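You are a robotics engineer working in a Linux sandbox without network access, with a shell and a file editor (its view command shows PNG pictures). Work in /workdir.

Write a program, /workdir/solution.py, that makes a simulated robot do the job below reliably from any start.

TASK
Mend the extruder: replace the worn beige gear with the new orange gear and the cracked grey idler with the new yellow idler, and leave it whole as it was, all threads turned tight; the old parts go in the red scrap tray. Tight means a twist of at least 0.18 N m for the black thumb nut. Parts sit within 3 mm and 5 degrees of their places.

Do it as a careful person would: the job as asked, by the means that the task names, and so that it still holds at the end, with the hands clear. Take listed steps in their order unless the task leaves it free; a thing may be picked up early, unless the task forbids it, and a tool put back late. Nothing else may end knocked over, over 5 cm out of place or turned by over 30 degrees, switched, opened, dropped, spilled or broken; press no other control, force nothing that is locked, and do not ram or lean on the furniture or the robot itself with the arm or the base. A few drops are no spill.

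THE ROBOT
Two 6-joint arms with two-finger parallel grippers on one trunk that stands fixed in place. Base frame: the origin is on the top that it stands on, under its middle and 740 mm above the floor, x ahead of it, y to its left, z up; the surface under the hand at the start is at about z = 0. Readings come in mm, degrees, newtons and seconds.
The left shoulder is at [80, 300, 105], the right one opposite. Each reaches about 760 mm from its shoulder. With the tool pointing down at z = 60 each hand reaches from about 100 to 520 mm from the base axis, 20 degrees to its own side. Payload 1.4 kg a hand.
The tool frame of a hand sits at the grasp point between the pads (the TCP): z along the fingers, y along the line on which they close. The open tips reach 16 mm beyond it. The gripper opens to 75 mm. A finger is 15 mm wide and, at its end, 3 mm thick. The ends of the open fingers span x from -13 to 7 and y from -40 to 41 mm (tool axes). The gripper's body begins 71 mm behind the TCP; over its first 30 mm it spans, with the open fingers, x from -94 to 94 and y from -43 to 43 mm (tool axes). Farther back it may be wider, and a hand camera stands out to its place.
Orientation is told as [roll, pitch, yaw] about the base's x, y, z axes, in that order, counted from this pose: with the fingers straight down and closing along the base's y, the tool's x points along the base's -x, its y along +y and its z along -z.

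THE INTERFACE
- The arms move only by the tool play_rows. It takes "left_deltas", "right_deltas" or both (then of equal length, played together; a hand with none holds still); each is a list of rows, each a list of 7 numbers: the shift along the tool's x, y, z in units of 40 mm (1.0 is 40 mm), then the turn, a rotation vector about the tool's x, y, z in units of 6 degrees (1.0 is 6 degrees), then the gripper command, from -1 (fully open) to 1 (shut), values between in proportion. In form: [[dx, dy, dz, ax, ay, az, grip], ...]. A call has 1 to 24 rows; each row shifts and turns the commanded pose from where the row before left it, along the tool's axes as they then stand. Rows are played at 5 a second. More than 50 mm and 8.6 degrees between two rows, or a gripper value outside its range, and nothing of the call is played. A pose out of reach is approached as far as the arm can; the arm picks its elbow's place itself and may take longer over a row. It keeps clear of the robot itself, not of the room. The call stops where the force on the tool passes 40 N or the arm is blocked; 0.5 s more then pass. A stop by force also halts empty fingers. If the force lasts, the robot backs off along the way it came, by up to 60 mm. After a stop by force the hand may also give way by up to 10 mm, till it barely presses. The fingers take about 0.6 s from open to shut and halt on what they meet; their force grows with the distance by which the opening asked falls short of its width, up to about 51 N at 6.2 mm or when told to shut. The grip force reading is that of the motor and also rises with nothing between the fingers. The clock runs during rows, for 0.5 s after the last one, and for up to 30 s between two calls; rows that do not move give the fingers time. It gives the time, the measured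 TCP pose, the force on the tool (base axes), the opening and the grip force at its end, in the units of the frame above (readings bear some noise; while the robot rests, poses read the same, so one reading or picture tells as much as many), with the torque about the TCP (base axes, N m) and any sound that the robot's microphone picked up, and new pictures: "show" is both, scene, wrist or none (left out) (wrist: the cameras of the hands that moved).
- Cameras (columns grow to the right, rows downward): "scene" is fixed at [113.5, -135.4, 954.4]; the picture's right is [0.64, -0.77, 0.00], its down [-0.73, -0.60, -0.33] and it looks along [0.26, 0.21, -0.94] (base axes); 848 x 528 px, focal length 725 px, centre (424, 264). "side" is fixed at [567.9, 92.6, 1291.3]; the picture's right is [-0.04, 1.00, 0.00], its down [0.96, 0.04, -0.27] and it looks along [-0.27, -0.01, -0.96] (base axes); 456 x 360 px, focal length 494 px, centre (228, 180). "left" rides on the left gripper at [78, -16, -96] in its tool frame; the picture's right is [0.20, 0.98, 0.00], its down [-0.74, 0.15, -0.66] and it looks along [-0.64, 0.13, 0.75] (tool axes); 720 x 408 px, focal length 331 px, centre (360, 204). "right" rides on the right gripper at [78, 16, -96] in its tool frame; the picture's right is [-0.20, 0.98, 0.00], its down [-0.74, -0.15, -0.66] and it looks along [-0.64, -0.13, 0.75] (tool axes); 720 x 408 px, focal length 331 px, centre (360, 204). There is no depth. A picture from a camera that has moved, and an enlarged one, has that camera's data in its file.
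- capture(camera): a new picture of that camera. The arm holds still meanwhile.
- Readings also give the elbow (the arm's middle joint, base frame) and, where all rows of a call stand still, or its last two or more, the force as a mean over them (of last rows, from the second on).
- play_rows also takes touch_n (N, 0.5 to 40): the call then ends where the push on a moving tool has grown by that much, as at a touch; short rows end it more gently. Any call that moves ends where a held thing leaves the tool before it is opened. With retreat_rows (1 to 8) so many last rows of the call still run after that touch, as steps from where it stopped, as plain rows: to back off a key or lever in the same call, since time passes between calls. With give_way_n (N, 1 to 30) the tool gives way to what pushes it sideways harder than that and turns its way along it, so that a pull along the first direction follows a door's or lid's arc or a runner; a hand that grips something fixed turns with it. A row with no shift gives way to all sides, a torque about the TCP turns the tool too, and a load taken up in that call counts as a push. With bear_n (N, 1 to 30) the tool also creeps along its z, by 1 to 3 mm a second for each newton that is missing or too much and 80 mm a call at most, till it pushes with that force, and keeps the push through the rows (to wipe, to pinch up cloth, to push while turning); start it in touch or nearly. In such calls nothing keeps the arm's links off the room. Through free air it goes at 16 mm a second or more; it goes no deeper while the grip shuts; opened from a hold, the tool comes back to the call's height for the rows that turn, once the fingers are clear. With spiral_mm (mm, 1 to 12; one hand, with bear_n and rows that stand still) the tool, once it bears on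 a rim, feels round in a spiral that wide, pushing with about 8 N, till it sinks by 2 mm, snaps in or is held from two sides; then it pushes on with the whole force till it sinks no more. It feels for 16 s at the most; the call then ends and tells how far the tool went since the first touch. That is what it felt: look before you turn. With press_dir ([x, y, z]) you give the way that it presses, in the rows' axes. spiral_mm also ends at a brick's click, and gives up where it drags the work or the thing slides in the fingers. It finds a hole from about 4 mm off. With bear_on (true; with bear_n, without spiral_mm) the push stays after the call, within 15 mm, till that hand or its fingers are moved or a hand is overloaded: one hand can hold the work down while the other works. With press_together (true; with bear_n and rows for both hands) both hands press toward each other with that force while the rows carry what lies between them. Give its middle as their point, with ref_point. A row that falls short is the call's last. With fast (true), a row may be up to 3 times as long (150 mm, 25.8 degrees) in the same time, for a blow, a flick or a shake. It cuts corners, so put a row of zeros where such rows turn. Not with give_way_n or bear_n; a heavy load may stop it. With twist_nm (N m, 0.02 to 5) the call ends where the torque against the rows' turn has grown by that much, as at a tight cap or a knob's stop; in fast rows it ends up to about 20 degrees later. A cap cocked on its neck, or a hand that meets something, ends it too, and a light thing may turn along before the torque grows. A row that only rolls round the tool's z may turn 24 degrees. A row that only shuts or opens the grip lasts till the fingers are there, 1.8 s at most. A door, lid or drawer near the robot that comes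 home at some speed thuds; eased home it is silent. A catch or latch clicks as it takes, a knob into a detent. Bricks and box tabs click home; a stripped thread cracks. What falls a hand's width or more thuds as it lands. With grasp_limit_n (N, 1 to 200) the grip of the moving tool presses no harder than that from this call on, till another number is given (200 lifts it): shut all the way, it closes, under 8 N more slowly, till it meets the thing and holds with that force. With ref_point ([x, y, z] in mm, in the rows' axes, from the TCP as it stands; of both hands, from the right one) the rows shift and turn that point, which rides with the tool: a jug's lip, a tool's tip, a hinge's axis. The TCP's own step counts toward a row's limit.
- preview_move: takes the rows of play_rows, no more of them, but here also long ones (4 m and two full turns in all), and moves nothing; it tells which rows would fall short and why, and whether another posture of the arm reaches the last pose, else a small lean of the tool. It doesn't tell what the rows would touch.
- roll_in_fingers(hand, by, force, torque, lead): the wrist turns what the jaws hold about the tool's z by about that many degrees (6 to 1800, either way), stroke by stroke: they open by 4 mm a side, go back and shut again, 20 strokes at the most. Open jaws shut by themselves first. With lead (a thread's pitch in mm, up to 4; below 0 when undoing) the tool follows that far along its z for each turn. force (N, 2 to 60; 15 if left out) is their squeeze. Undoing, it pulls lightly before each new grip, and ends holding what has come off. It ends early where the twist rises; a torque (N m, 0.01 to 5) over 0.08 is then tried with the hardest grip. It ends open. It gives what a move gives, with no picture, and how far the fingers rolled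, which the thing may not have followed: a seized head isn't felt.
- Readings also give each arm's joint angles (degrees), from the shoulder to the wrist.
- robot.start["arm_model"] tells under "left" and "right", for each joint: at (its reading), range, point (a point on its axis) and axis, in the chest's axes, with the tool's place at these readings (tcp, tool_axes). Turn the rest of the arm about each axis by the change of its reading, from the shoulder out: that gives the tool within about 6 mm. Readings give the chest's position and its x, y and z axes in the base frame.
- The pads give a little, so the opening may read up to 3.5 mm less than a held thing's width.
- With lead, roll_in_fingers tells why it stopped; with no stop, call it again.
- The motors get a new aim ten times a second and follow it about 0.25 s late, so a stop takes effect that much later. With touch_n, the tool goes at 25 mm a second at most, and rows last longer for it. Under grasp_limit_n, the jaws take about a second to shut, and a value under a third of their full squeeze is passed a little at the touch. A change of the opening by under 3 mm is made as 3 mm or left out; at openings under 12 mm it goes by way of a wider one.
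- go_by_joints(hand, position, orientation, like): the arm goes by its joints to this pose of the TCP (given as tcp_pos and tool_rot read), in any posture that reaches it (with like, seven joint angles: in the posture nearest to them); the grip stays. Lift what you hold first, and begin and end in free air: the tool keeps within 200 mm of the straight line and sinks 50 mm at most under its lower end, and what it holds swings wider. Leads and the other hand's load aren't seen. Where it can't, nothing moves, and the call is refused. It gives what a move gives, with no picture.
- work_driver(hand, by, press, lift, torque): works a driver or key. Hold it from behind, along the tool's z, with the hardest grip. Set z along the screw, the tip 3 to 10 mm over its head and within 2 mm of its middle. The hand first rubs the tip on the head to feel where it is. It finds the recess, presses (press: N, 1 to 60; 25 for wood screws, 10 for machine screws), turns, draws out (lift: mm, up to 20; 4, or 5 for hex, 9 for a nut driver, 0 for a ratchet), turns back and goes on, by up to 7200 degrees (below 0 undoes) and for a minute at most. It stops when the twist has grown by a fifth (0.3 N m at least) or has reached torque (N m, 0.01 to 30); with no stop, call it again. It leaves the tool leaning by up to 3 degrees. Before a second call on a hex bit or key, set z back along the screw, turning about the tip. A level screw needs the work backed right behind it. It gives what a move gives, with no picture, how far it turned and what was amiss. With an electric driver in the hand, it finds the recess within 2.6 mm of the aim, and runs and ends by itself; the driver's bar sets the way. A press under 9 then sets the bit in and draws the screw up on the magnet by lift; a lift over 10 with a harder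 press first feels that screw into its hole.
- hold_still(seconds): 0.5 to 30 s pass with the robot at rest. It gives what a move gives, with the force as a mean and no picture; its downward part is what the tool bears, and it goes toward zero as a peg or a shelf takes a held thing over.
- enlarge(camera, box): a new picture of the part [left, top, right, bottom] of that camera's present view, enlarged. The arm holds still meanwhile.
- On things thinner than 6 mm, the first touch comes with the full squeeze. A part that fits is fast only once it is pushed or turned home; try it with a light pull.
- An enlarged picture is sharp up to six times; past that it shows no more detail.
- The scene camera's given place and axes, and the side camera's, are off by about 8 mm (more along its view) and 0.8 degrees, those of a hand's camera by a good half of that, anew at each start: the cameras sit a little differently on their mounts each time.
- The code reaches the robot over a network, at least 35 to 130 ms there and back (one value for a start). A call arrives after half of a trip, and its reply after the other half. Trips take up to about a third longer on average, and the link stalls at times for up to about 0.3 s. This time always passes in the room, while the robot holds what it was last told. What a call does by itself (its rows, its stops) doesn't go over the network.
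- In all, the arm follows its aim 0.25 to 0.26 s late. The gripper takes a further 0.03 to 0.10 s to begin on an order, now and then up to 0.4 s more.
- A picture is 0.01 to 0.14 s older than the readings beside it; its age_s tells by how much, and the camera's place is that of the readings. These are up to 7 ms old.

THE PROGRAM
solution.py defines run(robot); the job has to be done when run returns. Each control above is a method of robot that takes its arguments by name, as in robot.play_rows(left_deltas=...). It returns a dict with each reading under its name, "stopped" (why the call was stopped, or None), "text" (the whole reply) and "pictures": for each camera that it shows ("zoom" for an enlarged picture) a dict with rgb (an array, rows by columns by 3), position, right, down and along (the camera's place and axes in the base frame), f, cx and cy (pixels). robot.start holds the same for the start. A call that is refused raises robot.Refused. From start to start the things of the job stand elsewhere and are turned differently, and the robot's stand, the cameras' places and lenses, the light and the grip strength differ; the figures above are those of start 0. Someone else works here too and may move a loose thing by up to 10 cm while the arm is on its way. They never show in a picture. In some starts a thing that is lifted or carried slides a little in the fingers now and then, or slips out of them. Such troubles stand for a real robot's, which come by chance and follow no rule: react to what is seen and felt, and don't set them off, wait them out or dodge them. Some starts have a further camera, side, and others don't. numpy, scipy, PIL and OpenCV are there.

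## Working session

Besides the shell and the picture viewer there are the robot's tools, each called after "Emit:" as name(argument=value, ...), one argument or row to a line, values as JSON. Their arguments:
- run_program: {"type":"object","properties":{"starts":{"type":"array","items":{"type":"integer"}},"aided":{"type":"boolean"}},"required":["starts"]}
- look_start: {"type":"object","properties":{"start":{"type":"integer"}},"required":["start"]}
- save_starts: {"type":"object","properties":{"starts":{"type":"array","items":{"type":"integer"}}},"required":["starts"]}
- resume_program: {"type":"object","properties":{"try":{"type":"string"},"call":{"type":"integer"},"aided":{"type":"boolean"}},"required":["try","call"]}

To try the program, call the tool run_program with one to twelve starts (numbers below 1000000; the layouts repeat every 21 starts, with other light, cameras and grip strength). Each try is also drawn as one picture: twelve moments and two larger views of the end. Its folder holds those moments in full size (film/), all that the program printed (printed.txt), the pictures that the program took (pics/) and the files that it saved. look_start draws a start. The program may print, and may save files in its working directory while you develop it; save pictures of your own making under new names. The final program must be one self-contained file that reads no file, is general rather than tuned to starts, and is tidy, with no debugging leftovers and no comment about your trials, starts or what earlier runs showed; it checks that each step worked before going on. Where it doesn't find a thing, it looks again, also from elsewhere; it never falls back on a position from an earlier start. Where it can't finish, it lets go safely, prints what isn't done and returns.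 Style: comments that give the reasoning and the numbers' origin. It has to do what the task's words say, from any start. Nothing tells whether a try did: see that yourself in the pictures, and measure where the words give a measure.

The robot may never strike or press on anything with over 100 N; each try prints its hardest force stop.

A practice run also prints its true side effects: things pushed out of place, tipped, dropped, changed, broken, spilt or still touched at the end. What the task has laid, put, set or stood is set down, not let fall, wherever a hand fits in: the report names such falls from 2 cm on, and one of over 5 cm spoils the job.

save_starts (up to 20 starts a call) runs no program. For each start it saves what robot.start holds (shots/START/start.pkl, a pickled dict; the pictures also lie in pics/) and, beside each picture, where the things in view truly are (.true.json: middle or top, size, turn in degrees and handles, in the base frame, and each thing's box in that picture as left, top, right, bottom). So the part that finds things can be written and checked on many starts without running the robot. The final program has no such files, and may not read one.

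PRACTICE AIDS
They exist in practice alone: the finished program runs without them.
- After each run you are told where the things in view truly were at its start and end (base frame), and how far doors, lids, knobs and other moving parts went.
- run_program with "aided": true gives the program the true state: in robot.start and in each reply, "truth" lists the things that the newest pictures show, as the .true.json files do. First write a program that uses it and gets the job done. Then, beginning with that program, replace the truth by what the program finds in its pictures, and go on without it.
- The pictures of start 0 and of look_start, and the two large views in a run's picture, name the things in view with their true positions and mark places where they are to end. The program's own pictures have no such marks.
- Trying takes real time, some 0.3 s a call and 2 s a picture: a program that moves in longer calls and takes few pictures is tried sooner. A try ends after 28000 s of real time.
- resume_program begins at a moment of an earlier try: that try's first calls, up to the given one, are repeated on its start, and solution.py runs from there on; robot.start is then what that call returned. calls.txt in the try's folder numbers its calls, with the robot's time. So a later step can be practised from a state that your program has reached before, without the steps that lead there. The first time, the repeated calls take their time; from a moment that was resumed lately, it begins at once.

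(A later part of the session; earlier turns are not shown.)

Emit:
run_program(
  starts=[72,84,85,86,87,88,89,90,91,92,93,94],
)

```text
start 72: the program ran to its end; ended at 1064 s after 677 calls; force stops 0; side effects: none; picture: runs/058_start72/film.png
truly, at the start (base frame, mm): orange gear middle [323.0, 378.0, 12.0], turned 75.0 degrees; yellow idler middle [128.0, 164.0, 6.0], turned -61.0 degrees; extruder cover middle [280.0, 120.0, 84.0], turned -90.0 degrees; black thumb nut middle [280.0, 130.0, 94.0], turned -90.0 degrees; worn beige gear middle [280.0, 130.0, 67.0], turned -90.0 degrees; cracked grey idler middle [280.0, 155.0, 73.0], turned -90.0 degrees; red scrap tray top [295.0, -28.0, 4.0], turned -90.0 degrees; fan bridge middle [425.0, -330.0, 23.0], turned -90.0 degrees; bridge rest middle [425.0, -330.0, 6.0], turned -90.0 degrees; spares board middle [295.0, 280.0, 11.0], turned -90.0 degrees; stepper driver middle [340.0, -178.0, 18.0], turned -90.0 degrees; controller leaflet middle [579.0, -330.0, 133.0], turned -90.0 degrees; stepper driver middle [290.0, -178.0, 18.0], turned -90.0 degrees; extruder leaflet middle [592.0, 246.0, 133.0], turned -97.0 degrees; stepper driver middle [340.0, -126.0, 18.0], turned -90.0 degrees; driver holder middle [290.0, -152.0, 6.0], turned -90.0 degrees
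truly, at the end (base frame, mm): orange gear middle [280.0, 130.0, 67.0], turned -133.0 degrees; yellow idler middle [280.0, 155.0, 73.0], turned -90.0 degrees; extruder cover middle [280.0, 120.0, 84.0], turned -90.0 degrees; black thumb nut middle [280.0, 130.0, 95.0], turned -20.0 degrees; worn beige gear middle [256.0, -28.0, 16.0], turned -156.0 degrees; cracked grey idler middle [318.0, -22.0, 10.0], turned -87.0 degrees; red scrap tray top [295.0, -28.0, 4.0], turned -90.0 degrees; fan bridge middle [425.0, -330.0, 23.0], turned -90.0 degrees; bridge rest middle [425.0, -330.0, 6.0], turned -90.0 degrees; stepper driver middle [340.0, -178.0, 18.0], turned -90.0 degrees; controller leaflet middle [579.0, -330.0, 133.0], turned -90.0 degrees; stepper driver middle [290.0, -178.0, 18.0], turned -90.0 degrees; stepper driver middle [340.0, -126.0, 18.0], turned -90.0 degrees; driver holder middle [290.0, -152.0, 6.0], turned -90.0 degrees; stepper driver middle [290.0, -126.0, 18.0], turned -90.0 degrees; steel thumb nut middle [235.0, -178.0, 13.0], turned -90.0 degrees
truly, parts that move: motor pinion turns from 0 (shut) to 360 (open) degrees: 0 at the start, 0 to 0 on the way, 0 at the end
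Trouble: it slipped out of the fingers
Trouble: the new gear is not where it was
Trouble: it slipped out of the fingers
Done.

start 84: the program ran to its end; ended at 3550 s after 2572 calls; force stops 0; side effects: none; picture: runs/058_start84/film.png
truly, at the start (base frame, mm): orange gear middle [329.0, 250.0, 24.0], turned 66.0 degrees; yellow idler middle [376.0, 65.0, 6.0], turned 178.0 degrees; extruder cover middle [280.0, 70.0, 84.0], turned -90.0 degrees; black thumb nut middle [280.0, 80.0, 94.0], turned -90.0 degrees; worn beige gear middle [280.0, 80.0, 67.0], turned -90.0 degrees; cracked grey idler middle [280.0, 105.0, 73.0], turned -90.0 degrees; red scrap tray top [295.0, -78.0, 4.0], turned -90.0 degrees; stepper driver middle [340.0, -228.0, 18.0], turned -90.0 degrees; fan bridge middle [425.0, -380.0, 23.0], turned -90.0 degrees; bridge rest middle [425.0, -380.0, 6.0], turned -90.0 degrees; stepper driver middle [290.0, -228.0, 18.0], turned -90.0 degrees; spares board middle [291.0, 244.0, 11.0], turned -95.0 degrees; stepper driver middle [340.0, -176.0, 18.0], turned -90.0 degrees; driver holder middle [290.0, -202.0, 6.0], turned -90.0 degrees; stepper driver middle [290.0, -176.0, 18.0], turned -90.0 degrees; controller leaflet middle [579.0, -380.0, 133.0], turned -90.0 degrees
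truly, at the end (base frame, mm): orange gear middle [280.0, 80.0, 67.0], turned 27.0 degrees; yellow idler middle [280.0, 105.0, 73.0], turned -90.0 degrees; extruder cover middle [162.0, 171.0, 4.0], turned 20.0 degrees; black thumb nut middle [172.0, 43.0, 7.0], turned -157.0 degrees; worn beige gear middle [257.0, -84.0, 16.0], turned -85.0 degrees; cracked grey idler middle [319.0, -69.0, 10.0], turned -90.0 degrees; red scrap tray top [295.0, -78.0, 4.0], turned -90.0 degrees; stepper driver middle [340.0, -228.0, 18.0], turned -90.0 degrees; fan bridge middle [425.0, -380.0, 23.0], turned -90.0 degrees; bridge rest middle [425.0, -380.0, 6.0], turned -90.0 degrees; stepper driver middle [290.0, -228.0, 18.0], turned -90.0 degrees; stepper driver middle [340.0, -176.0, 18.0], turned -90.0 degrees; driver holder middle [290.0, -202.0, 6.0], turned -90.0 degrees; stepper driver middle [290.0, -176.0, 18.0], turned -90.0 degrees; controller leaflet middle [579.0, -380.0, 133.0], turned -90.0 degrees; steel thumb nut middle [235.0, -228.0, 13.0], turned -90.0 degrees
truly, parts that move: motor pinion turns from 0 (shut) to 360 (open) degrees: 0 at the start, 0 to 0 on the way, 0 at the end
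Trouble: it slipped out of the fingers
Trouble: the cover is not where it was
Trouble: the cover is not where it was
Trouble: it slipped out of the fingers
Trouble: the fingers do not get down to the cover
Trouble: the fingers did not close on the cover
Trouble: the arm was stopped (out of reach)
Trouble: the fingers did not close on the cover
Trouble: the fingers did not close on the cover
Not done: the cover is not fitted; the thumb nut is not fitted; the thumb nut is not tight

start 85: the program ran to its end; ended at 829 s after 515 calls; force stops 0; side effects: none; picture: runs/058_start85/film.png
truly, at the start (base frame, mm): orange gear middle [411.0, 230.0, 19.0], turned 24.0 degrees; yellow idler middle [378.0, 127.0, 6.0], turned 62.0 degrees; extruder cover middle [280.0, 120.0, 84.0], turned -90.0 degrees; black thumb nut middle [280.0, 130.0, 94.0], turned -90.0 degrees; worn beige gear middle [280.0, 130.0, 67.0], turned -90.0 degrees; cracked grey idler middle [280.0, 155.0, 73.0], turned -90.0 degrees; red scrap tray top [295.0, -28.0, 4.0], turned -90.0 degrees; fan bridge middle [425.0, -330.0, 23.0], turned -90.0 degrees; bridge rest middle [425.0, -330.0, 6.0], turned -90.0 degrees; spares board middle [312.0, 252.0, 11.0], turned -91.0 degrees; stepper driver middle [340.0, -178.0, 18.0], turned -90.0 degrees; controller leaflet middle [579.0, -330.0, 133.0], turned -90.0 degrees; stepper driver middle [290.0, -178.0, 18.0], turned -90.0 degrees; stepper driver middle [340.0, -126.0, 18.0], turned -90.0 degrees; driver holder middle [290.0, -152.0, 6.0], turned -90.0 degrees; stepper driver middle [290.0, -126.0, 18.0], turned -90.0 degrees
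truly, at the end (base frame, mm): orange gear middle [280.0, 130.0, 67.0], turned -67.0 degrees; yellow idler middle [280.0, 155.0, 73.0], turned -90.0 degrees; extruder cover middle [280.0, 120.0, 84.0], turned -90.0 degrees; black thumb nut middle [280.0, 130.0, 95.0], turned -121.0 degrees; worn beige gear middle [254.0, -37.0, 16.0], turned -94.0 degrees; cracked grey idler middle [318.0, -20.0, 10.0], turned -89.0 degrees; red scrap tray top [295.0, -28.0, 4.0], turned -90.0 degrees; fan bridge middle [425.0, -330.0, 23.0], turned -90.0 degrees; bridge rest middle [425.0, -330.0, 6.0], turned -90.0 degrees; stepper driver middle [340.0, -178.0, 18.0], turned -90.0 degrees; controller leaflet middle [579.0, -330.0, 133.0], turned -90.0 degrees; stepper driver middle [290.0, -178.0, 18.0], turned -90.0 degrees; stepper driver middle [340.0, -126.0, 18.0], turned -90.0 degrees; driver holder middle [290.0, -152.0, 6.0], turned -90.0 degrees; motor pinion middle [280.0, 95.0, 60.0], turned to -2.9 degrees (shut 0.0, open 360.0); stepper driver middle [290.0, -126.0, 18.0], turned -90.0 degrees
truly, parts that move: motor pinion turns from 0 (shut) to 360 (open) degrees: 0 at the start, -2.9 to 0 on the way, -2.9 at the end
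Done.

start 86: the program ran to its end; ended at 864 s after 509 calls; force stops 0; side effects: none; picture: runs/058_start86/film.png
truly, at the start (base frame, mm): orange gear middle [385.0, 367.0, 12.0], turned 142.0 degrees; yellow idler middle [167.0, 200.0, 6.0], turned 19.0 degrees; extruder cover middle [280.0, 120.0, 84.0], turned -90.0 degrees; black thumb nut middle [280.0, 130.0, 94.0], turned -90.0 degrees; worn beige gear middle [280.0, 130.0, 67.0], turned -90.0 degrees; cracked grey idler middle [280.0, 155.0, 73.0], turned -90.0 degrees; red scrap tray top [295.0, -28.0, 4.0], turned -90.0 degrees; fan bridge middle [425.0, -330.0, 23.0], turned -90.0 degrees; bridge rest middle [425.0, -330.0, 6.0], turned -90.0 degrees; spares board middle [295.0, 280.0, 11.0], turned -90.0 degrees; stepper driver middle [340.0, -178.0, 18.0], turned -90.0 degrees; controller leaflet middle [579.0, -330.0, 133.0], turned -90.0 degrees; stepper driver middle [290.0, -178.0, 18.0], turned -90.0 degrees; stepper driver middle [340.0, -126.0, 18.0], turned -90.0 degrees; driver holder middle [290.0, -152.0, 6.0], turned -90.0 degrees; stepper driver middle [290.0, -126.0, 18.0], turned -90.0 degrees
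truly, at the end (base frame, mm): orange gear middle [280.0, 130.0, 67.0], turned 131.0 degrees; yellow idler middle [280.0, 155.0, 73.0], turned -90.0 degrees; extruder cover middle [281.0, 120.0, 84.0], turned -89.0 degrees; black thumb nut middle [280.0, 130.0, 95.0], turned -167.0 degrees; worn beige gear middle [254.0, -19.0, 16.0], turned -95.0 degrees; cracked grey idler middle [321.0, -28.0, 10.0], turned -91.0 degrees; red scrap tray top [295.0, -28.0, 4.0], turned -90.0 degrees; fan bridge middle [425.0, -330.0, 23.0], turned -90.0 degrees; bridge rest middle [425.0, -330.0, 6.0], turned -90.0 degrees; stepper driver middle [340.0, -178.0, 18.0], turned -90.0 degrees; controller leaflet middle [579.0, -330.0, 133.0], turned -90.0 degrees; stepper driver middle [290.0, -178.0, 18.0], turned -90.0 degrees; stepper driver middle [340.0, -126.0, 18.0], turned -90.0 degrees; motor pinion middle [280.0, 95.0, 60.0], turned to 0.0 degrees (shut 0.0, open 360.0); driver holder middle [290.0, -152.0, 6.0], turned -90.0 degrees; stepper driver middle [290.0, -126.0, 18.0], turned -90.0 degrees
truly, parts that move: motor pinion turns from 0 (shut) to 360 (open) degrees: 0 at the start, 0 to 0 on the way, 0 at the end
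Done.

start 87: the program ran to its end; ended at 877 s after 507 calls; force stops 0; side effects: none; picture: runs/058_start87/film.png
truly, at the start (base frame, mm): orange gear middle [164.0, 465.0, 12.0], turned 23.0 degrees; yellow idler middle [370.0, 591.0, 6.0], turned 160.0 degrees; extruder cover middle [280.0, 320.0, 84.0], turned -90.0 degrees; black thumb nut middle [280.0, 330.0, 94.0], turned -90.0 degrees; worn beige gear middle [280.0, 330.0, 67.0], turned -90.0 degrees; cracked grey idler middle [280.0, 355.0, 73.0], turned -90.0 degrees; red scrap tray top [295.0, 172.0, 4.0], turned -90.0 degrees; black terminal plug middle [354.0, -308.0, 18.0], turned -90.0 degrees; motor pinion middle [280.0, 295.0, 60.0], turned to 0.0 degrees (shut 0.0, open 360.0); green terminal plug middle [312.0, -282.0, 18.0], turned -90.0 degrees; orange terminal plug middle [312.0, -334.0, 18.0], turned -90.0 degrees; plug holder middle [290.0, -308.0, 8.0], turned -90.0 degrees; grey relay middle [268.0, -282.0, 23.0], turned -90.0 degrees; memory stick middle [268.0, -334.0, 28.0], turned -90.0 degrees; extruder leaflet middle [574.0, 381.0, 133.0], turned -76.0 degrees; red scrap tray middle [295.0, 172.0, 12.0], turned -90.0 degrees
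truly, at the end (base frame, mm): orange gear middle [280.0, 330.0, 67.0], turned -165.0 degrees; yellow idler middle [280.0, 355.0, 73.0], turned -90.0 degrees; extruder cover middle [280.0, 320.0, 84.0], turned -90.0 degrees; black thumb nut middle [280.0, 330.0, 95.0], turned -81.0 degrees; worn beige gear middle [244.0, 169.0, 16.0], turned -5.0 degrees; cracked grey idler middle [316.0, 179.0, 10.0], turned -89.0 degrees; red scrap tray top [295.0, 172.0, 4.0], turned -90.0 degrees; black terminal plug middle [354.0, -308.0, 18.0], turned -90.0 degrees; green terminal plug middle [312.0, -282.0, 18.0], turned -90.0 degrees; orange terminal plug middle [312.0, -334.0, 18.0], turned -90.0 degrees; plug holder middle [290.0, -308.0, 8.0], turned -90.0 degrees; grey relay middle [268.0, -282.0, 23.0], turned -90.0 degrees; memory stick middle [268.0, -334.0, 28.0], turned -90.0 degrees; fan bridge middle [425.0, -130.0, 23.0], turned -90.0 degrees; motor pinion middle [280.0, 295.0, 60.0], turned to 0.2 degrees (shut 0.0, open 360.0); red fuse middle [228.0, -282.0, 16.0], turned -90.0 degrees
truly, parts that move: motor pinion turns from 0 (shut) to 360 (open) degrees: 0 at the start, 0 to 0.2 on the way, 0.2 at the end
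Done.

start 88: the program ran to its end; ended at 850 s after 515 calls; force stops 0; side effects: none; picture: runs/058_start88/film.png
truly, at the start (base frame, mm): orange gear middle [363.0, 561.0, 16.0], turned 147.0 degrees; yellow idler middle [182.0, 473.0, 6.0], turned 32.0 degrees; extruder cover middle [280.0, 320.0, 84.0], turned -90.0 degrees; black thumb nut middle [280.0, 330.0, 94.0], turned -90.0 degrees; worn beige gear middle [280.0, 330.0, 67.0], turned -90.0 degrees; cracked grey idler middle [280.0, 355.0, 73.0], turned -90.0 degrees; red scrap tray top [295.0, 172.0, 4.0], turned -90.0 degrees; black terminal plug middle [354.0, -308.0, 18.0], turned -90.0 degrees; motor pinion middle [280.0, 295.0, 60.0], turned to 0.0 degrees (shut 0.0, open 360.0); green terminal plug middle [312.0, -282.0, 18.0], turned -90.0 degrees; orange terminal plug middle [312.0, -334.0, 18.0], turned -90.0 degrees; plug holder middle [290.0, -308.0, 8.0], turned -90.0 degrees; grey relay middle [268.0, -282.0, 23.0], turned -90.0 degrees; memory stick middle [268.0, -334.0, 28.0], turned -90.0 degrees; red scrap tray middle [295.0, 172.0, 12.0], turned -90.0 degrees; fan bridge middle [425.0, -130.0, 23.0], turned -90.0 degrees
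truly, at the end (base frame, mm): orange gear middle [280.0, 330.0, 67.0], turned -70.0 degrees; yellow idler middle [280.0, 355.0, 73.0], turned -90.0 degrees; extruder cover middle [280.0, 320.0, 84.0], turned -90.0 degrees; black thumb nut middle [280.0, 330.0, 94.0], turned 179.0 degrees; worn beige gear middle [245.0, 182.0, 16.0], turned -6.0 degrees; cracked grey idler middle [316.0, 172.0, 10.0], turned -89.0 degrees; red scrap tray top [295.0, 172.0, 4.0], turned -90.0 degrees; black terminal plug middle [354.0, -308.0, 18.0], turned -90.0 degrees; green terminal plug middle [312.0, -282.0, 18.0], turned -90.0 degrees; orange terminal plug middle [312.0, -334.0, 18.0], turned -90.0 degrees; plug holder middle [290.0, -308.0, 8.0], turned -90.0 degrees; grey relay middle [268.0, -282.0, 23.0], turned -90.0 degrees; memory stick middle [268.0, -334.0, 28.0], turned -90.0 degrees; motor pinion middle [280.0, 295.0, 60.0], turned to 1.1 degrees (shut 0.0, open 360.0); fan bridge middle [425.0, -130.0, 23.0], turned -90.0 degrees; red fuse middle [228.0, -282.0, 16.0], turned -90.0 degrees
truly, parts that move: motor pinion turns from 0 (shut) to 360 (open) degrees: 0 at the start, 0 to 1.1 on the way, 1.1 at the end
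Done.

start 89: the program ran to its end; ended at 823 s after 508 calls; force stops 0; side effects: none; picture: runs/058_start89/film.png
truly, at the start (base frame, mm): orange gear middle [237.0, 359.0, 21.0], turned 38.0 degrees; yellow idler middle [199.0, 130.0, 6.0], turned 175.0 degrees; extruder cover middle [280.0, 120.0, 84.0], turned -90.0 degrees; black thumb nut middle [280.0, 130.0, 94.0], turned -90.0 degrees; worn beige gear middle [280.0, 130.0, 67.0], turned -90.0 degrees; cracked grey idler middle [280.0, 155.0, 73.0], turned -90.0 degrees; red scrap tray top [295.0, -28.0, 4.0], turned -90.0 degrees; fan bridge middle [425.0, -330.0, 23.0], turned -90.0 degrees; bridge rest middle [425.0, -330.0, 6.0], turned -90.0 degrees; spares board middle [304.0, 317.0, 11.0], turned -102.0 degrees; stepper driver middle [340.0, -178.0, 18.0], turned -90.0 degrees; controller leaflet middle [579.0, -330.0, 133.0], turned -90.0 degrees; stepper driver middle [290.0, -178.0, 18.0], turned -90.0 degrees; stepper driver middle [340.0, -126.0, 18.0], turned -90.0 degrees; driver holder middle [290.0, -152.0, 6.0], turned -90.0 degrees; stepper driver middle [290.0, -126.0, 18.0], turned -90.0 degrees
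truly, at the end (base frame, mm): orange gear middle [280.0, 130.0, 67.0], turned -27.0 degrees; yellow idler middle [280.0, 155.0, 73.0], turned -90.0 degrees; extruder cover middle [280.0, 120.0, 84.0], turned -90.0 degrees; black thumb nut middle [280.0, 130.0, 95.0], turned -112.0 degrees; worn beige gear middle [255.0, -37.0, 16.0], turned -95.0 degrees; cracked grey idler middle [319.0, -21.0, 10.0], turned -90.0 degrees; red scrap tray top [295.0, -28.0, 4.0], turned -90.0 degrees; fan bridge middle [425.0, -330.0, 23.0], turned -90.0 degrees; bridge rest middle [425.0, -330.0, 6.0], turned -90.0 degrees; stepper driver middle [340.0, -178.0, 18.0], turned -90.0 degrees; controller leaflet middle [579.0, -330.0, 133.0], turned -90.0 degrees; stepper driver middle [290.0, -178.0, 18.0], turned -90.0 degrees; stepper driver middle [340.0, -126.0, 18.0], turned -90.0 degrees; driver holder middle [290.0, -152.0, 6.0], turned -90.0 degrees; motor pinion middle [280.0, 95.0, 60.0], turned to 0.0 degrees (shut 0.0, open 360.0); stepper driver middle [290.0, -126.0, 18.0], turned -90.0 degrees
truly, parts that move: motor pinion turns from 0 (shut) to 360 (open) degrees: 0 at the start, 0 to 0 on the way, 0 at the end
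Done.

start 90: the program ran to its end; ended at 913 s after 512 calls; force stops 0; side effects: none; picture: runs/058_start90/film.png
truly, at the start (base frame, mm): orange gear middle [181.0, 498.0, 19.0], turned -18.0 degrees; yellow idler middle [419.0, 384.0, 6.0], turned 80.0 degrees; extruder cover middle [280.0, 320.0, 84.0], turned -90.0 degrees; black thumb nut middle [280.0, 330.0, 94.0], turned -90.0 degrees; worn beige gear middle [280.0, 330.0, 67.0], turned -90.0 degrees; cracked grey idler middle [280.0, 355.0, 73.0], turned -90.0 degrees; red scrap tray top [295.0, 172.0, 4.0], turned -90.0 degrees; black terminal plug middle [354.0, -308.0, 18.0], turned -90.0 degrees; motor pinion middle [280.0, 295.0, 60.0], turned to 0.0 degrees (shut 0.0, open 360.0); green terminal plug middle [312.0, -282.0, 18.0], turned -90.0 degrees; orange terminal plug middle [312.0, -334.0, 18.0], turned -90.0 degrees; plug holder middle [290.0, -308.0, 8.0], turned -90.0 degrees; grey relay middle [268.0, -282.0, 23.0], turned -90.0 degrees; memory stick middle [268.0, -334.0, 28.0], turned -90.0 degrees; red scrap tray middle [295.0, 172.0, 12.0], turned -90.0 degrees; fan bridge middle [425.0, -130.0, 23.0], turned -90.0 degrees
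truly, at the end (base frame, mm): orange gear middle [280.0, 330.0, 67.0], turned -121.0 degrees; yellow idler middle [280.0, 355.0, 73.0], turned -90.0 degrees; extruder cover middle [280.0, 320.0, 84.0], turned -90.0 degrees; black thumb nut middle [280.0, 330.0, 95.0], turned -170.0 degrees; worn beige gear middle [254.0, 166.0, 16.0], turned -95.0 degrees; cracked grey idler middle [316.0, 181.0, 10.0], turned -90.0 degrees; red scrap tray top [295.0, 172.0, 4.0], turned -90.0 degrees; black terminal plug middle [354.0, -308.0, 18.0], turned -90.0 degrees; green terminal plug middle [312.0, -282.0, 18.0], turned -90.0 degrees; plug holder middle [290.0, -308.0, 8.0], turned -90.0 degrees; grey relay middle [268.0, -282.0, 23.0], turned -90.0 degrees; memory stick middle [268.0, -334.0, 28.0], turned -90.0 degrees; motor pinion middle [280.0, 295.0, 60.0], turned to 0.0 degrees (shut 0.0, open 360.0); fan bridge middle [425.0, -130.0, 23.0], turned -90.0 degrees; red fuse middle [228.0, -282.0, 16.0], turned -90.0 degrees; blue fuse middle [228.0, -334.0, 16.0], turned -90.0 degrees
truly, parts that move: motor pinion turns from 0 (shut) to 360 (open) degrees: 0 at the start, 0 to 0 on the way, 0 at the end
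Done.

start 91: the program ran to its end; ended at 861 s after 538 calls; force stops 0; side effects: none; picture: runs/058_start91/film.png
truly, at the start (base frame, mm): orange gear middle [280.0, 347.0, 18.0], turned 144.0 degrees; yellow idler middle [430.0, 313.0, 6.0], turned -9.0 degrees; extruder cover middle [280.0, 120.0, 84.0], turned -90.0 degrees; black thumb nut middle [280.0, 130.0, 94.0], turned -90.0 degrees; worn beige gear middle [280.0, 130.0, 67.0], turned -90.0 degrees; cracked grey idler middle [280.0, 155.0, 73.0], turned -90.0 degrees; red scrap tray top [295.0, -28.0, 4.0], turned -90.0 degrees; fan bridge middle [425.0, -330.0, 23.0], turned -90.0 degrees; bridge rest middle [425.0, -330.0, 6.0], turned -90.0 degrees; stepper driver middle [340.0, -178.0, 18.0], turned -90.0 degrees; spares board middle [263.0, 291.0, 11.0], turned -121.0 degrees; controller leaflet middle [579.0, -330.0, 133.0], turned -90.0 degrees; stepper driver middle [290.0, -178.0, 18.0], turned -90.0 degrees; stepper driver middle [340.0, -126.0, 18.0], turned -90.0 degrees; driver holder middle [290.0, -152.0, 6.0], turned -90.0 degrees; stepper driver middle [290.0, -126.0, 18.0], turned -90.0 degrees
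truly, at the end (base frame, mm): orange gear middle [280.0, 130.0, 67.0], turned 69.0 degrees; yellow idler middle [280.0, 155.0, 73.0], turned -90.0 degrees; extruder cover middle [280.0, 120.0, 84.0], turned -90.0 degrees; black thumb nut middle [280.0, 130.0, 95.0], turned -122.0 degrees; worn beige gear middle [252.0, -38.0, 16.0], turned -95.0 degrees; cracked grey idler middle [318.0, -22.0, 10.0], turned -89.0 degrees; red scrap tray top [295.0, -28.0, 4.0], turned -90.0 degrees; fan bridge middle [425.0, -330.0, 23.0], turned -90.0 degrees; bridge rest middle [425.0, -330.0, 6.0], turned -90.0 degrees; stepper driver middle [340.0, -178.0, 18.0], turned -90.0 degrees; controller leaflet middle [579.0, -330.0, 133.0], turned -90.0 degrees; stepper driver middle [290.0, -178.0, 18.0], turned -90.0 degrees; stepper driver middle [340.0, -126.0, 18.0], turned -90.0 degrees; motor pinion middle [280.0, 95.0, 60.0], turned to 0.0 degrees (shut 0.0, open 360.0); driver holder middle [290.0, -152.0, 6.0], turned -90.0 degrees; stepper driver middle [290.0, -126.0, 18.0], turned -90.0 degrees
truly, parts that move: motor pinion turns from 0 (shut) to 360 (open) degrees: 0 at the start, 0 to 0 on the way, 0 at the end
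Trouble: the new gear is not where it was
Done.

start 92: the program ran to its end; ended at 898 s after 540 calls; force stops 0; side effects: none; picture: runs/058_start92/film.png
truly, at the start (base frame, mm): orange gear middle [252.0, 313.0, 17.0], turned 34.0 degrees; yellow idler middle [177.0, 200.0, 16.0], turned -65.0 degrees; extruder cover middle [230.0, 70.0, 84.0], turned -90.0 degrees; black thumb nut middle [230.0, 80.0, 94.0], turned -90.0 degrees; worn beige gear middle [230.0, 80.0, 67.0], turned -90.0 degrees; cracked grey idler middle [230.0, 105.0, 73.0], turned -90.0 degrees; red scrap tray top [245.0, -78.0, 4.0], turned -90.0 degrees; fan bridge middle [375.0, -380.0, 23.0], turned -90.0 degrees; bridge rest middle [375.0, -380.0, 6.0], turned -90.0 degrees; controller leaflet middle [529.0, -380.0, 133.0], turned -90.0 degrees; stepper driver middle [290.0, -228.0, 18.0], turned -90.0 degrees; stepper driver middle [290.0, -176.0, 18.0], turned -90.0 degrees; extruder leaflet middle [529.0, 145.0, 133.0], turned -86.0 degrees; stepper driver middle [240.0, -228.0, 18.0], turned -90.0 degrees; spares board middle [225.0, 236.0, 11.0], turned -78.0 degrees; driver holder middle [240.0, -202.0, 6.0], turned -90.0 degrees
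truly, at the end (base frame, mm): orange gear middle [230.0, 80.0, 67.0], turned -4.0 degrees; yellow idler middle [230.0, 105.0, 73.0], turned -90.0 degrees; extruder cover middle [230.0, 70.0, 84.0], turned -90.0 degrees; black thumb nut middle [230.0, 80.0, 94.0], turned 161.0 degrees; worn beige gear middle [205.0, -77.0, 16.0], turned -7.0 degrees; cracked grey idler middle [270.0, -82.0, 10.0], turned -91.0 degrees; red scrap tray top [245.0, -78.0, 4.0], turned -90.0 degrees; fan bridge middle [375.0, -380.0, 23.0], turned -90.0 degrees; bridge rest middle [375.0, -380.0, 6.0], turned -90.0 degrees; controller leaflet middle [529.0, -380.0, 133.0], turned -90.0 degrees; stepper driver middle [290.0, -228.0, 18.0], turned -90.0 degrees; stepper driver middle [290.0, -176.0, 18.0], turned -90.0 degrees; stepper driver middle [240.0, -228.0, 18.0], turned -90.0 degrees; motor pinion middle [230.0, 45.0, 60.0], turned to -0.3 degrees (shut 0.0, open 360.0); driver holder middle [240.0, -202.0, 6.0], turned -90.0 degrees; stepper driver middle [240.0, -176.0, 18.0], turned -90.0 degrees
truly, parts that move: motor pinion turns from 0 (shut) to 360 (open) degrees: 0 at the start, -0.3 to 0 on the way, -0.3 at the end
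Trouble: the new gear is not where it was
Done.

start 93: the program ran to its end; ended at 862 s after 545 calls; force stops 0; side effects: none; picture: runs/058_start93/film.png
truly, at the start (base frame, mm): orange gear middle [323.0, 378.0, 12.0], turned 75.0 degrees; yellow idler middle [128.0, 164.0, 6.0], turned -61.0 degrees; extruder cover middle [280.0, 120.0, 84.0], turned -90.0 degrees; black thumb nut middle [280.0, 130.0, 94.0], turned -90.0 degrees; worn beige gear middle [280.0, 130.0, 67.0], turned -90.0 degrees; cracked grey idler middle [280.0, 155.0, 73.0], turned -90.0 degrees; red scrap tray top [295.0, -28.0, 4.0], turned -90.0 degrees; fan bridge middle [425.0, -330.0, 23.0], turned -90.0 degrees; bridge rest middle [425.0, -330.0, 6.0], turned -90.0 degrees; spares board middle [295.0, 280.0, 11.0], turned -90.0 degrees; stepper driver middle [340.0, -178.0, 18.0], turned -90.0 degrees; controller leaflet middle [579.0, -330.0, 133.0], turned -90.0 degrees; stepper driver middle [290.0, -178.0, 18.0], turned -90.0 degrees; extruder leaflet middle [592.0, 246.0, 133.0], turned -97.0 degrees; stepper driver middle [340.0, -126.0, 18.0], turned -90.0 degrees; driver holder middle [290.0, -152.0, 6.0], turned -90.0 degrees
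truly, at the end (base frame, mm): orange gear middle [280.0, 130.0, 67.0], turned 58.0 degrees; yellow idler middle [280.0, 155.0, 73.0], turned -90.0 degrees; extruder cover middle [280.0, 120.0, 84.0], turned -90.0 degrees; black thumb nut middle [280.0, 130.0, 95.0], turned -93.0 degrees; worn beige gear middle [250.0, -35.0, 16.0], turned -95.0 degrees; cracked grey idler middle [318.0, -20.0, 10.0], turned -90.0 degrees; red scrap tray top [295.0, -28.0, 4.0], turned -90.0 degrees; fan bridge middle [425.0, -330.0, 23.0], turned -90.0 degrees; bridge rest middle [425.0, -330.0, 6.0], turned -90.0 degrees; stepper driver middle [340.0, -178.0, 18.0], turned -90.0 degrees; controller leaflet middle [579.0, -330.0, 133.0], turned -90.0 degrees; stepper driver middle [290.0, -178.0, 18.0], turned -90.0 degrees; stepper driver middle [340.0, -126.0, 18.0], turned -90.0 degrees; driver holder middle [290.0, -152.0, 6.0], turned -90.0 degrees; stepper driver middle [290.0, -126.0, 18.0], turned -90.0 degrees; steel thumb nut middle [235.0, -178.0, 13.0], turned -90.0 degrees
truly, parts that move: motor pinion turns from 0 (shut) to 360 (open) degrees: 0 at the start, 0 to 0 on the way, 0 at the end
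Done.

start 94: the program ran to its end; ended at 831 s after 510 calls; force stops 0; side effects: none; picture: runs/058_start94/film.png
truly, at the start (base frame, mm): orange gear middle [148.0, 130.0, 12.0], turned -5.0 degrees; yellow idler middle [420.0, 172.0, 6.0], turned 68.0 degrees; extruder cover middle [280.0, 120.0, 84.0], turned -90.0 degrees; black thumb nut middle [280.0, 130.0, 94.0], turned -90.0 degrees; worn beige gear middle [280.0, 130.0, 67.0], turned -90.0 degrees; cracked grey idler middle [280.0, 155.0, 73.0], turned -90.0 degrees; red scrap tray top [295.0, -28.0, 4.0], turned -90.0 degrees; fan bridge middle [425.0, -330.0, 23.0], turned -90.0 degrees; bridge rest middle [425.0, -330.0, 6.0], turned -90.0 degrees; stepper driver middle [340.0, -178.0, 18.0], turned -90.0 degrees; controller leaflet middle [579.0, -330.0, 133.0], turned -90.0 degrees; stepper driver middle [290.0, -178.0, 18.0], turned -90.0 degrees; stepper driver middle [340.0, -126.0, 18.0], turned -90.0 degrees; extruder leaflet middle [596.0, 214.0, 133.0], turned -85.0 degrees; spares board middle [226.0, 247.0, 11.0], turned -63.0 degrees; driver holder middle [290.0, -152.0, 6.0], turned -90.0 degrees
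truly, at the end (base frame, mm): orange gear middle [280.0, 130.0, 67.0], turned -17.0 degrees; yellow idler middle [280.0, 155.0, 73.0], turned -90.0 degrees; extruder cover middle [280.0, 120.0, 84.0], turned -90.0 degrees; black thumb nut middle [280.0, 130.0, 95.0], turned -123.0 degrees; worn beige gear middle [249.0, -34.0, 16.0], turned -84.0 degrees; cracked grey idler middle [315.0, -18.0, 10.0], turned -90.0 degrees; red scrap tray top [291.0, -28.0, 4.0], turned -90.0 degrees; fan bridge middle [425.0, -330.0, 23.0], turned -90.0 degrees; bridge rest middle [425.0, -330.0, 6.0], turned -90.0 degrees; stepper driver middle [340.0, -178.0, 18.0], turned -90.0 degrees; controller leaflet middle [579.0, -330.0, 133.0], turned -90.0 degrees; stepper driver middle [290.0, -178.0, 18.0], turned -90.0 degrees; stepper driver middle [340.0, -126.0, 18.0], turned -90.0 degrees; driver holder middle [290.0, -152.0, 6.0], turned -90.0 degrees; motor pinion middle [280.0, 95.0, 60.0], turned to 0.2 degrees (shut 0.0, open 360.0); stepper driver middle [290.0, -126.0, 18.0], turned -90.0 degrees
truly, parts that move: motor pinion turns from 0 (shut) to 360 (open) degrees: 0 at the start, 0 to 0.2 on the way, 0.2 at the end
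Done.
```

```bash
cd /workdir; grep -E '^(CHECKPOINT|TROUBLE|aside|grasp |  in hand|down on, closer)' runs/058_start84/log.txt | cut -c1-150 | sed -n 1,110p
```

```text
CHECKPOINT call 36 t 57.80 stack ['old gear', 'old idler', 'cover', 'thumb nut'] held None real 46.60
  in hand thumb nut 0.96 [-2.39  0.12 21.71] [ 0.4  -0.75 -0.  ]
CHECKPOINT call 121 t 237.10 stack ['old gear', 'old idler', 'cover'] held thumb nut real 246.60
aside thumb nut 1.31 [170.  40.   0.] 0.44 tilt 0.00 tool 0.85 13668
CHECKPOINT call 132 t 259.80 stack ['old gear', 'old idler', 'cover'] held None real 274.78
TROUBLE it slipped out of the fingers 
CHECKPOINT call 145 t 282.90 stack ['old gear', 'old idler'] held cover real 294.26
down on, closer 0.77 [128.53 104.82   8.33] 179.35
grasp cover 153.76 [  0.     4.78 -10.26] lean 165.00 tool 15.00
  in hand cover 0.79 [ 5.05  0.06 10.  ] [   0.31 -165.17   -1.02]
CHECKPOINT call 180 t 325.70 stack ['old gear', 'old idler'] held cover real 333.04
aside cover 95.70 [115.16  98.21   8.75] 100.36 tilt 178.66 tool 14.84 4474
CHECKPOINT call 192 t 345.80 stack ['old gear', 'old idler'] held None real 355.08
  in hand old idler 0.79 [-0.03  0.02 18.37] [ 0.09 -0.3   0.05]
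CHECKPOINT call 208 t 370.80 stack ['old gear'] held old idler real 380.04
CHECKPOINT call 236 t 406.40 stack ['old gear'] held None real 420.91
  in hand old gear 0.70 [-0.68 -0.09 28.73] [0.49 0.5  4.77]
CHECKPOINT call 253 t 433.80 stack [] held old gear real 448.22
CHECKPOINT call 279 t 468.50 stack [] held None real 484.81
grasp new gear 0.01 [ 0.   0.  28.5] lean 0.00 tool 0.00
  in hand new gear 0.69 [-1.06 -0.09 29.75] [ 0.45  0.61 -0.12]
CHECKPOINT call 305 t 503.90 stack [] held new gear real 515.13
  in hand new gear 0.68 [-1.09 -0.09 29.73] [ 0.46  0.45 -0.08]
  in hand new gear 0.67 [-1.11 -0.07 29.79] [ 0.44  0.52 -0.09]
CHECKPOINT call 327 t 535.60 stack ['new gear'] held None real 551.39
grasp new idler 4.00 [17. -0. 19.] lean 0.00 tool 0.00
  in hand new idler 0.84 [17.61 -0.15 18.67] [ 0.34  1.1  89.99]
CHECKPOINT call 356 t 574.50 stack ['new gear'] held new idler real 581.25
  in hand new idler 0.85 [17.63 -0.17 18.72] [ 0.3   1.06 90.11]
CHECKPOINT call 371 t 596.60 stack ['new gear', 'new idler'] held None real 606.81
down on, closer 0.86 [118.16  98.24  -4.76] 8.79
grasp cover 3.62 [ 0.    7.43 17.4 ] lean 7.50 tool 6.70
grasp cover 153.76 [  0.     4.78 -10.26] lean 165.00 tool 15.00
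TROUBLE the cover is not where it was 
CHECKPOINT call 400 t 636.30 stack ['new gear', 'new idler'] held None real 635.33
down on, closer 0.81 [114.8   99.72   0.07] 1.99
grasp cover 4.02 [ 0.    7.36 17.94] lean 7.50 tool 7.50
grasp cover 153.76 [  0.     4.78 -10.26] lean 165.00 tool 15.00
TROUBLE the cover is not where it was 
CHECKPOINT call 434 t 686.00 stack ['new gear', 'new idler'] held None real 668.54
down on, closer 0.82 [114.88 100.03   0.54] 1.78
grasp cover 4.02 [ 0.    7.36 17.94] lean 7.50 tool 7.50
grasp cover 158.35 [  0.  -12.   -9.2] lean 180.00 tool 0.00
  in hand cover 0.91 [11.32 -0.02 10.66] [-179.77   -0.16    1.73]
CHECKPOINT call 475 t 740.80 stack ['new gear', 'new idler'] held cover real 710.43
aside cover 96.30 [133.59   2.68   8.24] 40.25 tilt 179.56 tool 1.12 4182
CHECKPOINT call 486 t 759.10 stack ['new gear', 'new idler'] held None real 728.37
down on, closer 0.95 [132.86   4.16   1.27] 0.91
grasp cover 0.00 [ 0.   9.  17.5] lean 0.00 tool 0.00
grasp cover 157.49 [ 0.   -9.98 -9.87] lean 172.50 tool 7.50
  in hand cover 0.76 [11.37  0.13  9.05] [-178.95   -0.79   12.7 ]
CHECKPOINT call 521 t 802.60 stack ['new gear', 'new idler'] held cover real 763.55
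aside cover 98.13 [409.77 150.39  13.43] 25.33 tilt 174.88 tool 3.17 4157
CHECKPOINT call 534 t 825.20 stack ['new gear', 'new idler'] held None real 785.17
down on, closer 0.89 [410.05 150.18   2.32] 176.97
grasp cover 153.76 [  0.     4.78 -10.26] lean 165.00 tool 15.00
  in hand cover 0.77 [ 6.18 -0.01  9.85] [   0.   -163.73   -0.47]
CHECKPOINT call 566 t 871.70 stack ['new gear', 'new idler'] held cover real 821.70
aside cover 101.23 [103.96  94.9   11.79] 74.87 tilt 174.96 tool 11.27 4575
CHECKPOINT call 582 t 892.60 stack ['new gear', 'new idler'] held None real 846.98
down on, closer 0.90 [102.88  94.99   1.12] 0.85
grasp cover 7.00 [ -0.  -12.   17.5] lean 0.00 tool 0.00
  in hand cover 0.86 [-12.57   0.02  17.99] [  0.55  -1.12 179.53]
CHECKPOINT call 608 t 925.50 stack ['new gear', 'new idler'] held cover real 875.09
aside cover 8.27 [176.7  140.15   3.51] 120.31 tilt 5.00 tool 4.70 4256
CHECKPOINT call 621 t 946.30 stack ['new gear', 'new idler'] held None real 896.31
grasp cover 7.00 [  0.  -12.   17.5] lean 0.00 tool 0.00
  in hand cover 0.73 [-10.75   0.    17.65] [ -0.57   0.1  179.82]
CHECKPOINT call 648 t 981.10 stack ['new gear', 'new idler'] held cover real 923.65
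aside cover 8.26 [176.09 139.81   5.23] 120.25 tilt 5.00 tool 4.64 4282
CHECKPOINT call 661 t 999.70 stack ['new gear', 'new idler'] held None real 943.22
grasp cover 7.00 [  0.  -12.   17.5] lean 0.00 tool 0.00
  in hand cover 0.73 [-10.1   -0.04  17.71] [   0.6    -0.77 -179.98]
CHECKPOINT call 688 t 1034.00 stack ['new gear', 'new idler'] held cover real 972.35
aside cover 8.26 [176.1  139.8    5.23] 120.29 tilt 5.00 tool 4.64 4288
CHECKPOINT call 701 t 1052.40 stack ['new gear', 'new idler'] held None real 992.38
grasp cover 7.00 [ -0.  -12.   17.5] lean 0.00 tool 0.00
  in hand cover 0.77 [-10.55  -0.02  23.24] [  3.28   0.02 179.94]
CHECKPOINT call 728 t 1086.70 stack ['new gear', 'new idler'] held cover real 1021.49
aside cover 8.04 [176.7  140.16   3.49] 120.25 tilt 5.00 tool 2.91 4307
CHECKPOINT call 740 t 1104.90 stack ['new gear', 'new idler'] held None real 1042.81
grasp cover 7.00 [ -0.  -12.   17.5] lean 0.00 tool 0.00
  in hand cover 0.73 [-10.97  -0.01  17.67] [ -1.34  -0.   179.87]
CHECKPOINT call 767 t 1139.40 stack ['new gear', 'new idler'] held cover real 1072.50
aside cover 8.20 [176.09 139.81   5.23] 120.25 tilt 5.00 tool 4.15 4281
CHECKPOINT call 780 t 1157.80 stack ['new gear', 'new idler'] held None real 1091.87
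grasp cover 7.00 [  0.  -12.   17.5] lean 0.00 tool 0.00
  in hand cover 0.72 [-10.94  -0.02  17.64] [ -0.73  -0.1  179.97]
CHECKPOINT call 808 t 1192.30 stack ['new gear', 'new idler'] held cover real 1118.96
aside cover 8.25 [176.09 139.81   5.23] 120.24 tilt 5.00 tool 4.54 4284
CHECKPOINT call 821 t 1210.80 stack ['new gear', 'new idler'] held None real 1139.97
grasp cover 7.00 [ -0.  -12.   17.5] lean 0.00 tool 0.00
  in hand cover 0.68 [-10.87   0.    17.66] [ -0.68  -0.15 179.77]
CHECKPOINT call 846 t 1242.40 stack ['new gear', 'new idler'] held cover real 1165.73
aside cover 8.25 [176.09 139.81   5.23] 120.24 tilt 5.00 tool 4.57 4287
CHECKPOINT call 859 t 1261.20 stack ['new gear', 'new idler'] held None real 1186.64
grasp cover 7.00 [  0.  -12.   17.5] lean 0.00 tool 0.00
  in hand cover 0.74 [-10.88  -0.02  21.47] [  1.57   0.08 179.98]
CHECKPOINT call 886 t 1295.90 stack ['new gear', 'new idler'] held cover real 1214.09
aside cover 8.18 [176.7  140.16   3.49] 120.24 tilt 5.00 tool 4.00 4294
CHECKPOINT call 899 t 1314.20 stack ['new gear', 'new idler'] held None real 1239.85
grasp cover 7.00 [  0.  -12.   17.5] lean 0.00 tool 0.00
  in hand cover 0.75 [-11.01  -0.02  17.55] [ -0.88   0.07 179.69]
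CHECKPOINT call 926 t 1348.40 stack ['new gear', 'new idler'] held cover real 1270.90
aside cover 8.24 [176.09 139.81   5.23] 120.25 tilt 5.00 tool 4.44 4283
CHECKPOINT call 939 t 1366.20 stack ['new gear', 'new idler'] held None real 1291.27
grasp cover 7.00 [ -0.  -12.   17.5] lean 0.00 tool 0.00
  in hand cover 0.72 [-11.45  -0.    17.59] [ -0.83  -0.24 179.82]
CHECKPOINT call 964 t 1398.10 stack ['new gear', 'new idler'] held cover real 1319.17
aside cover 8.24 [176.09 139.81   5.23] 120.24 tilt 5.00 tool 4.47 4281
```

```bash
cd /workdir && python3 - <<'E'
import glob,re,numpy as np
for f in sorted(glob.glob('runs/058_*/log.txt')):
    rows=[]
    for l in open(f):
        if l.startswith('  pull'):
            n=[float(x) for x in re.findall(r'-?\d+\.?\d*',l)]
            rows.append(n)
    print(f[5:-8].ljust(12),' '.join(('|' if r[0]>10 else '')+f'{r[2]-r[1]:.1f}/{-r[5]:.0f}' for r in rows))
E
```

```text
058_start72  |0.9/7 0.9/9 0.9/12 |0.4/7 0.5/10 0.8/13 |0.7/8 0.8/12 |0.7/8 0.9/11 |0.5/8 0.6/10 0.9/14 |0.4/9 0.6/12 |0.8/7 0.9/10 |0.4/7 0.5/10 0.7/13 |0.5/6 0.8/10 0.9/14 |4.4/4 8.5/3
058_start84  |0.4/10 |0.7/9 0.9/12 |0.5/10 |0.7/11 |0.7/10 |0.5/10 0.8/12 |0.5/10 0.8/12 |0.6/12 |0.4/9 0.7/11 |5.6/4
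058_start85  |0.6/13 |0.4/12 |0.2/14 |0.4/12 |0.5/14 |0.7/13 |0.4/14 |0.3/13 |0.5/13 |7.8/5
058_start86  |0.5/14 |0.6/14 |0.5/14 |0.4/15 |0.3/13 |0.4/14 |0.3/14 |0.7/14 |0.4/13 |7.6/3
058_start87  |0.6/11 |0.7/10 |0.8/11 |0.3/10 |0.8/10 |0.5/13 |0.7/11 |0.6/11 |0.5/11 |7.6/5
058_start88  |0.6/14 |0.4/15 |0.7/14 |0.6/13 |0.4/15 |0.4/15 |0.9/15 |0.9/14 |0.6/14 |9.2/4
058_start89  |0.4/12 |0.6/12 |0.4/10 |0.6/11 |0.7/12 |0.6/11 |0.5/11 |0.5/10 |0.5/11 |7.5/3
058_start90  |0.8/13 |0.7/13 |0.9/14 |0.9/14 |0.7/13 |0.9/14 |0.6/14 |0.7/15 |0.6/13 |8.9/3
058_start91  |0.2/12 |0.3/11 |0.3/11 |0.5/11 |0.4/11 |0.7/12 |0.6/11 |0.4/11 |0.4/11 |7.6/4
058_start92  |0.5/10 |0.6/10 |0.6/9 0.7/11 |0.4/10 |0.5/9 0.8/12 |0.5/11 |0.4/10 0.7/12 |0.5/10 |0.5/10 |7.1/4
058_start93  |0.5/9 0.8/10 1.0/13 |0.6/8 0.8/10 0.8/12 |0.5/9 0.5/11 |0.5/7 0.6/10 0.8/13 |0.4/8 0.5/10 0.7/12 |0.8/8 1.0/11 |0.4/7 0.6/10 0.7/11 |0.5/7 0.3/10 0.6/12 |0.5/8 0.7/9 0.6/11 |5.8/4
058_start94  |0.4/14 |0.8/13 |0.7/15 |0.5/13 |0.7/12 |0.5/14 |0.5/14 |0.8/14 |0.6/13 |10.3/4
```

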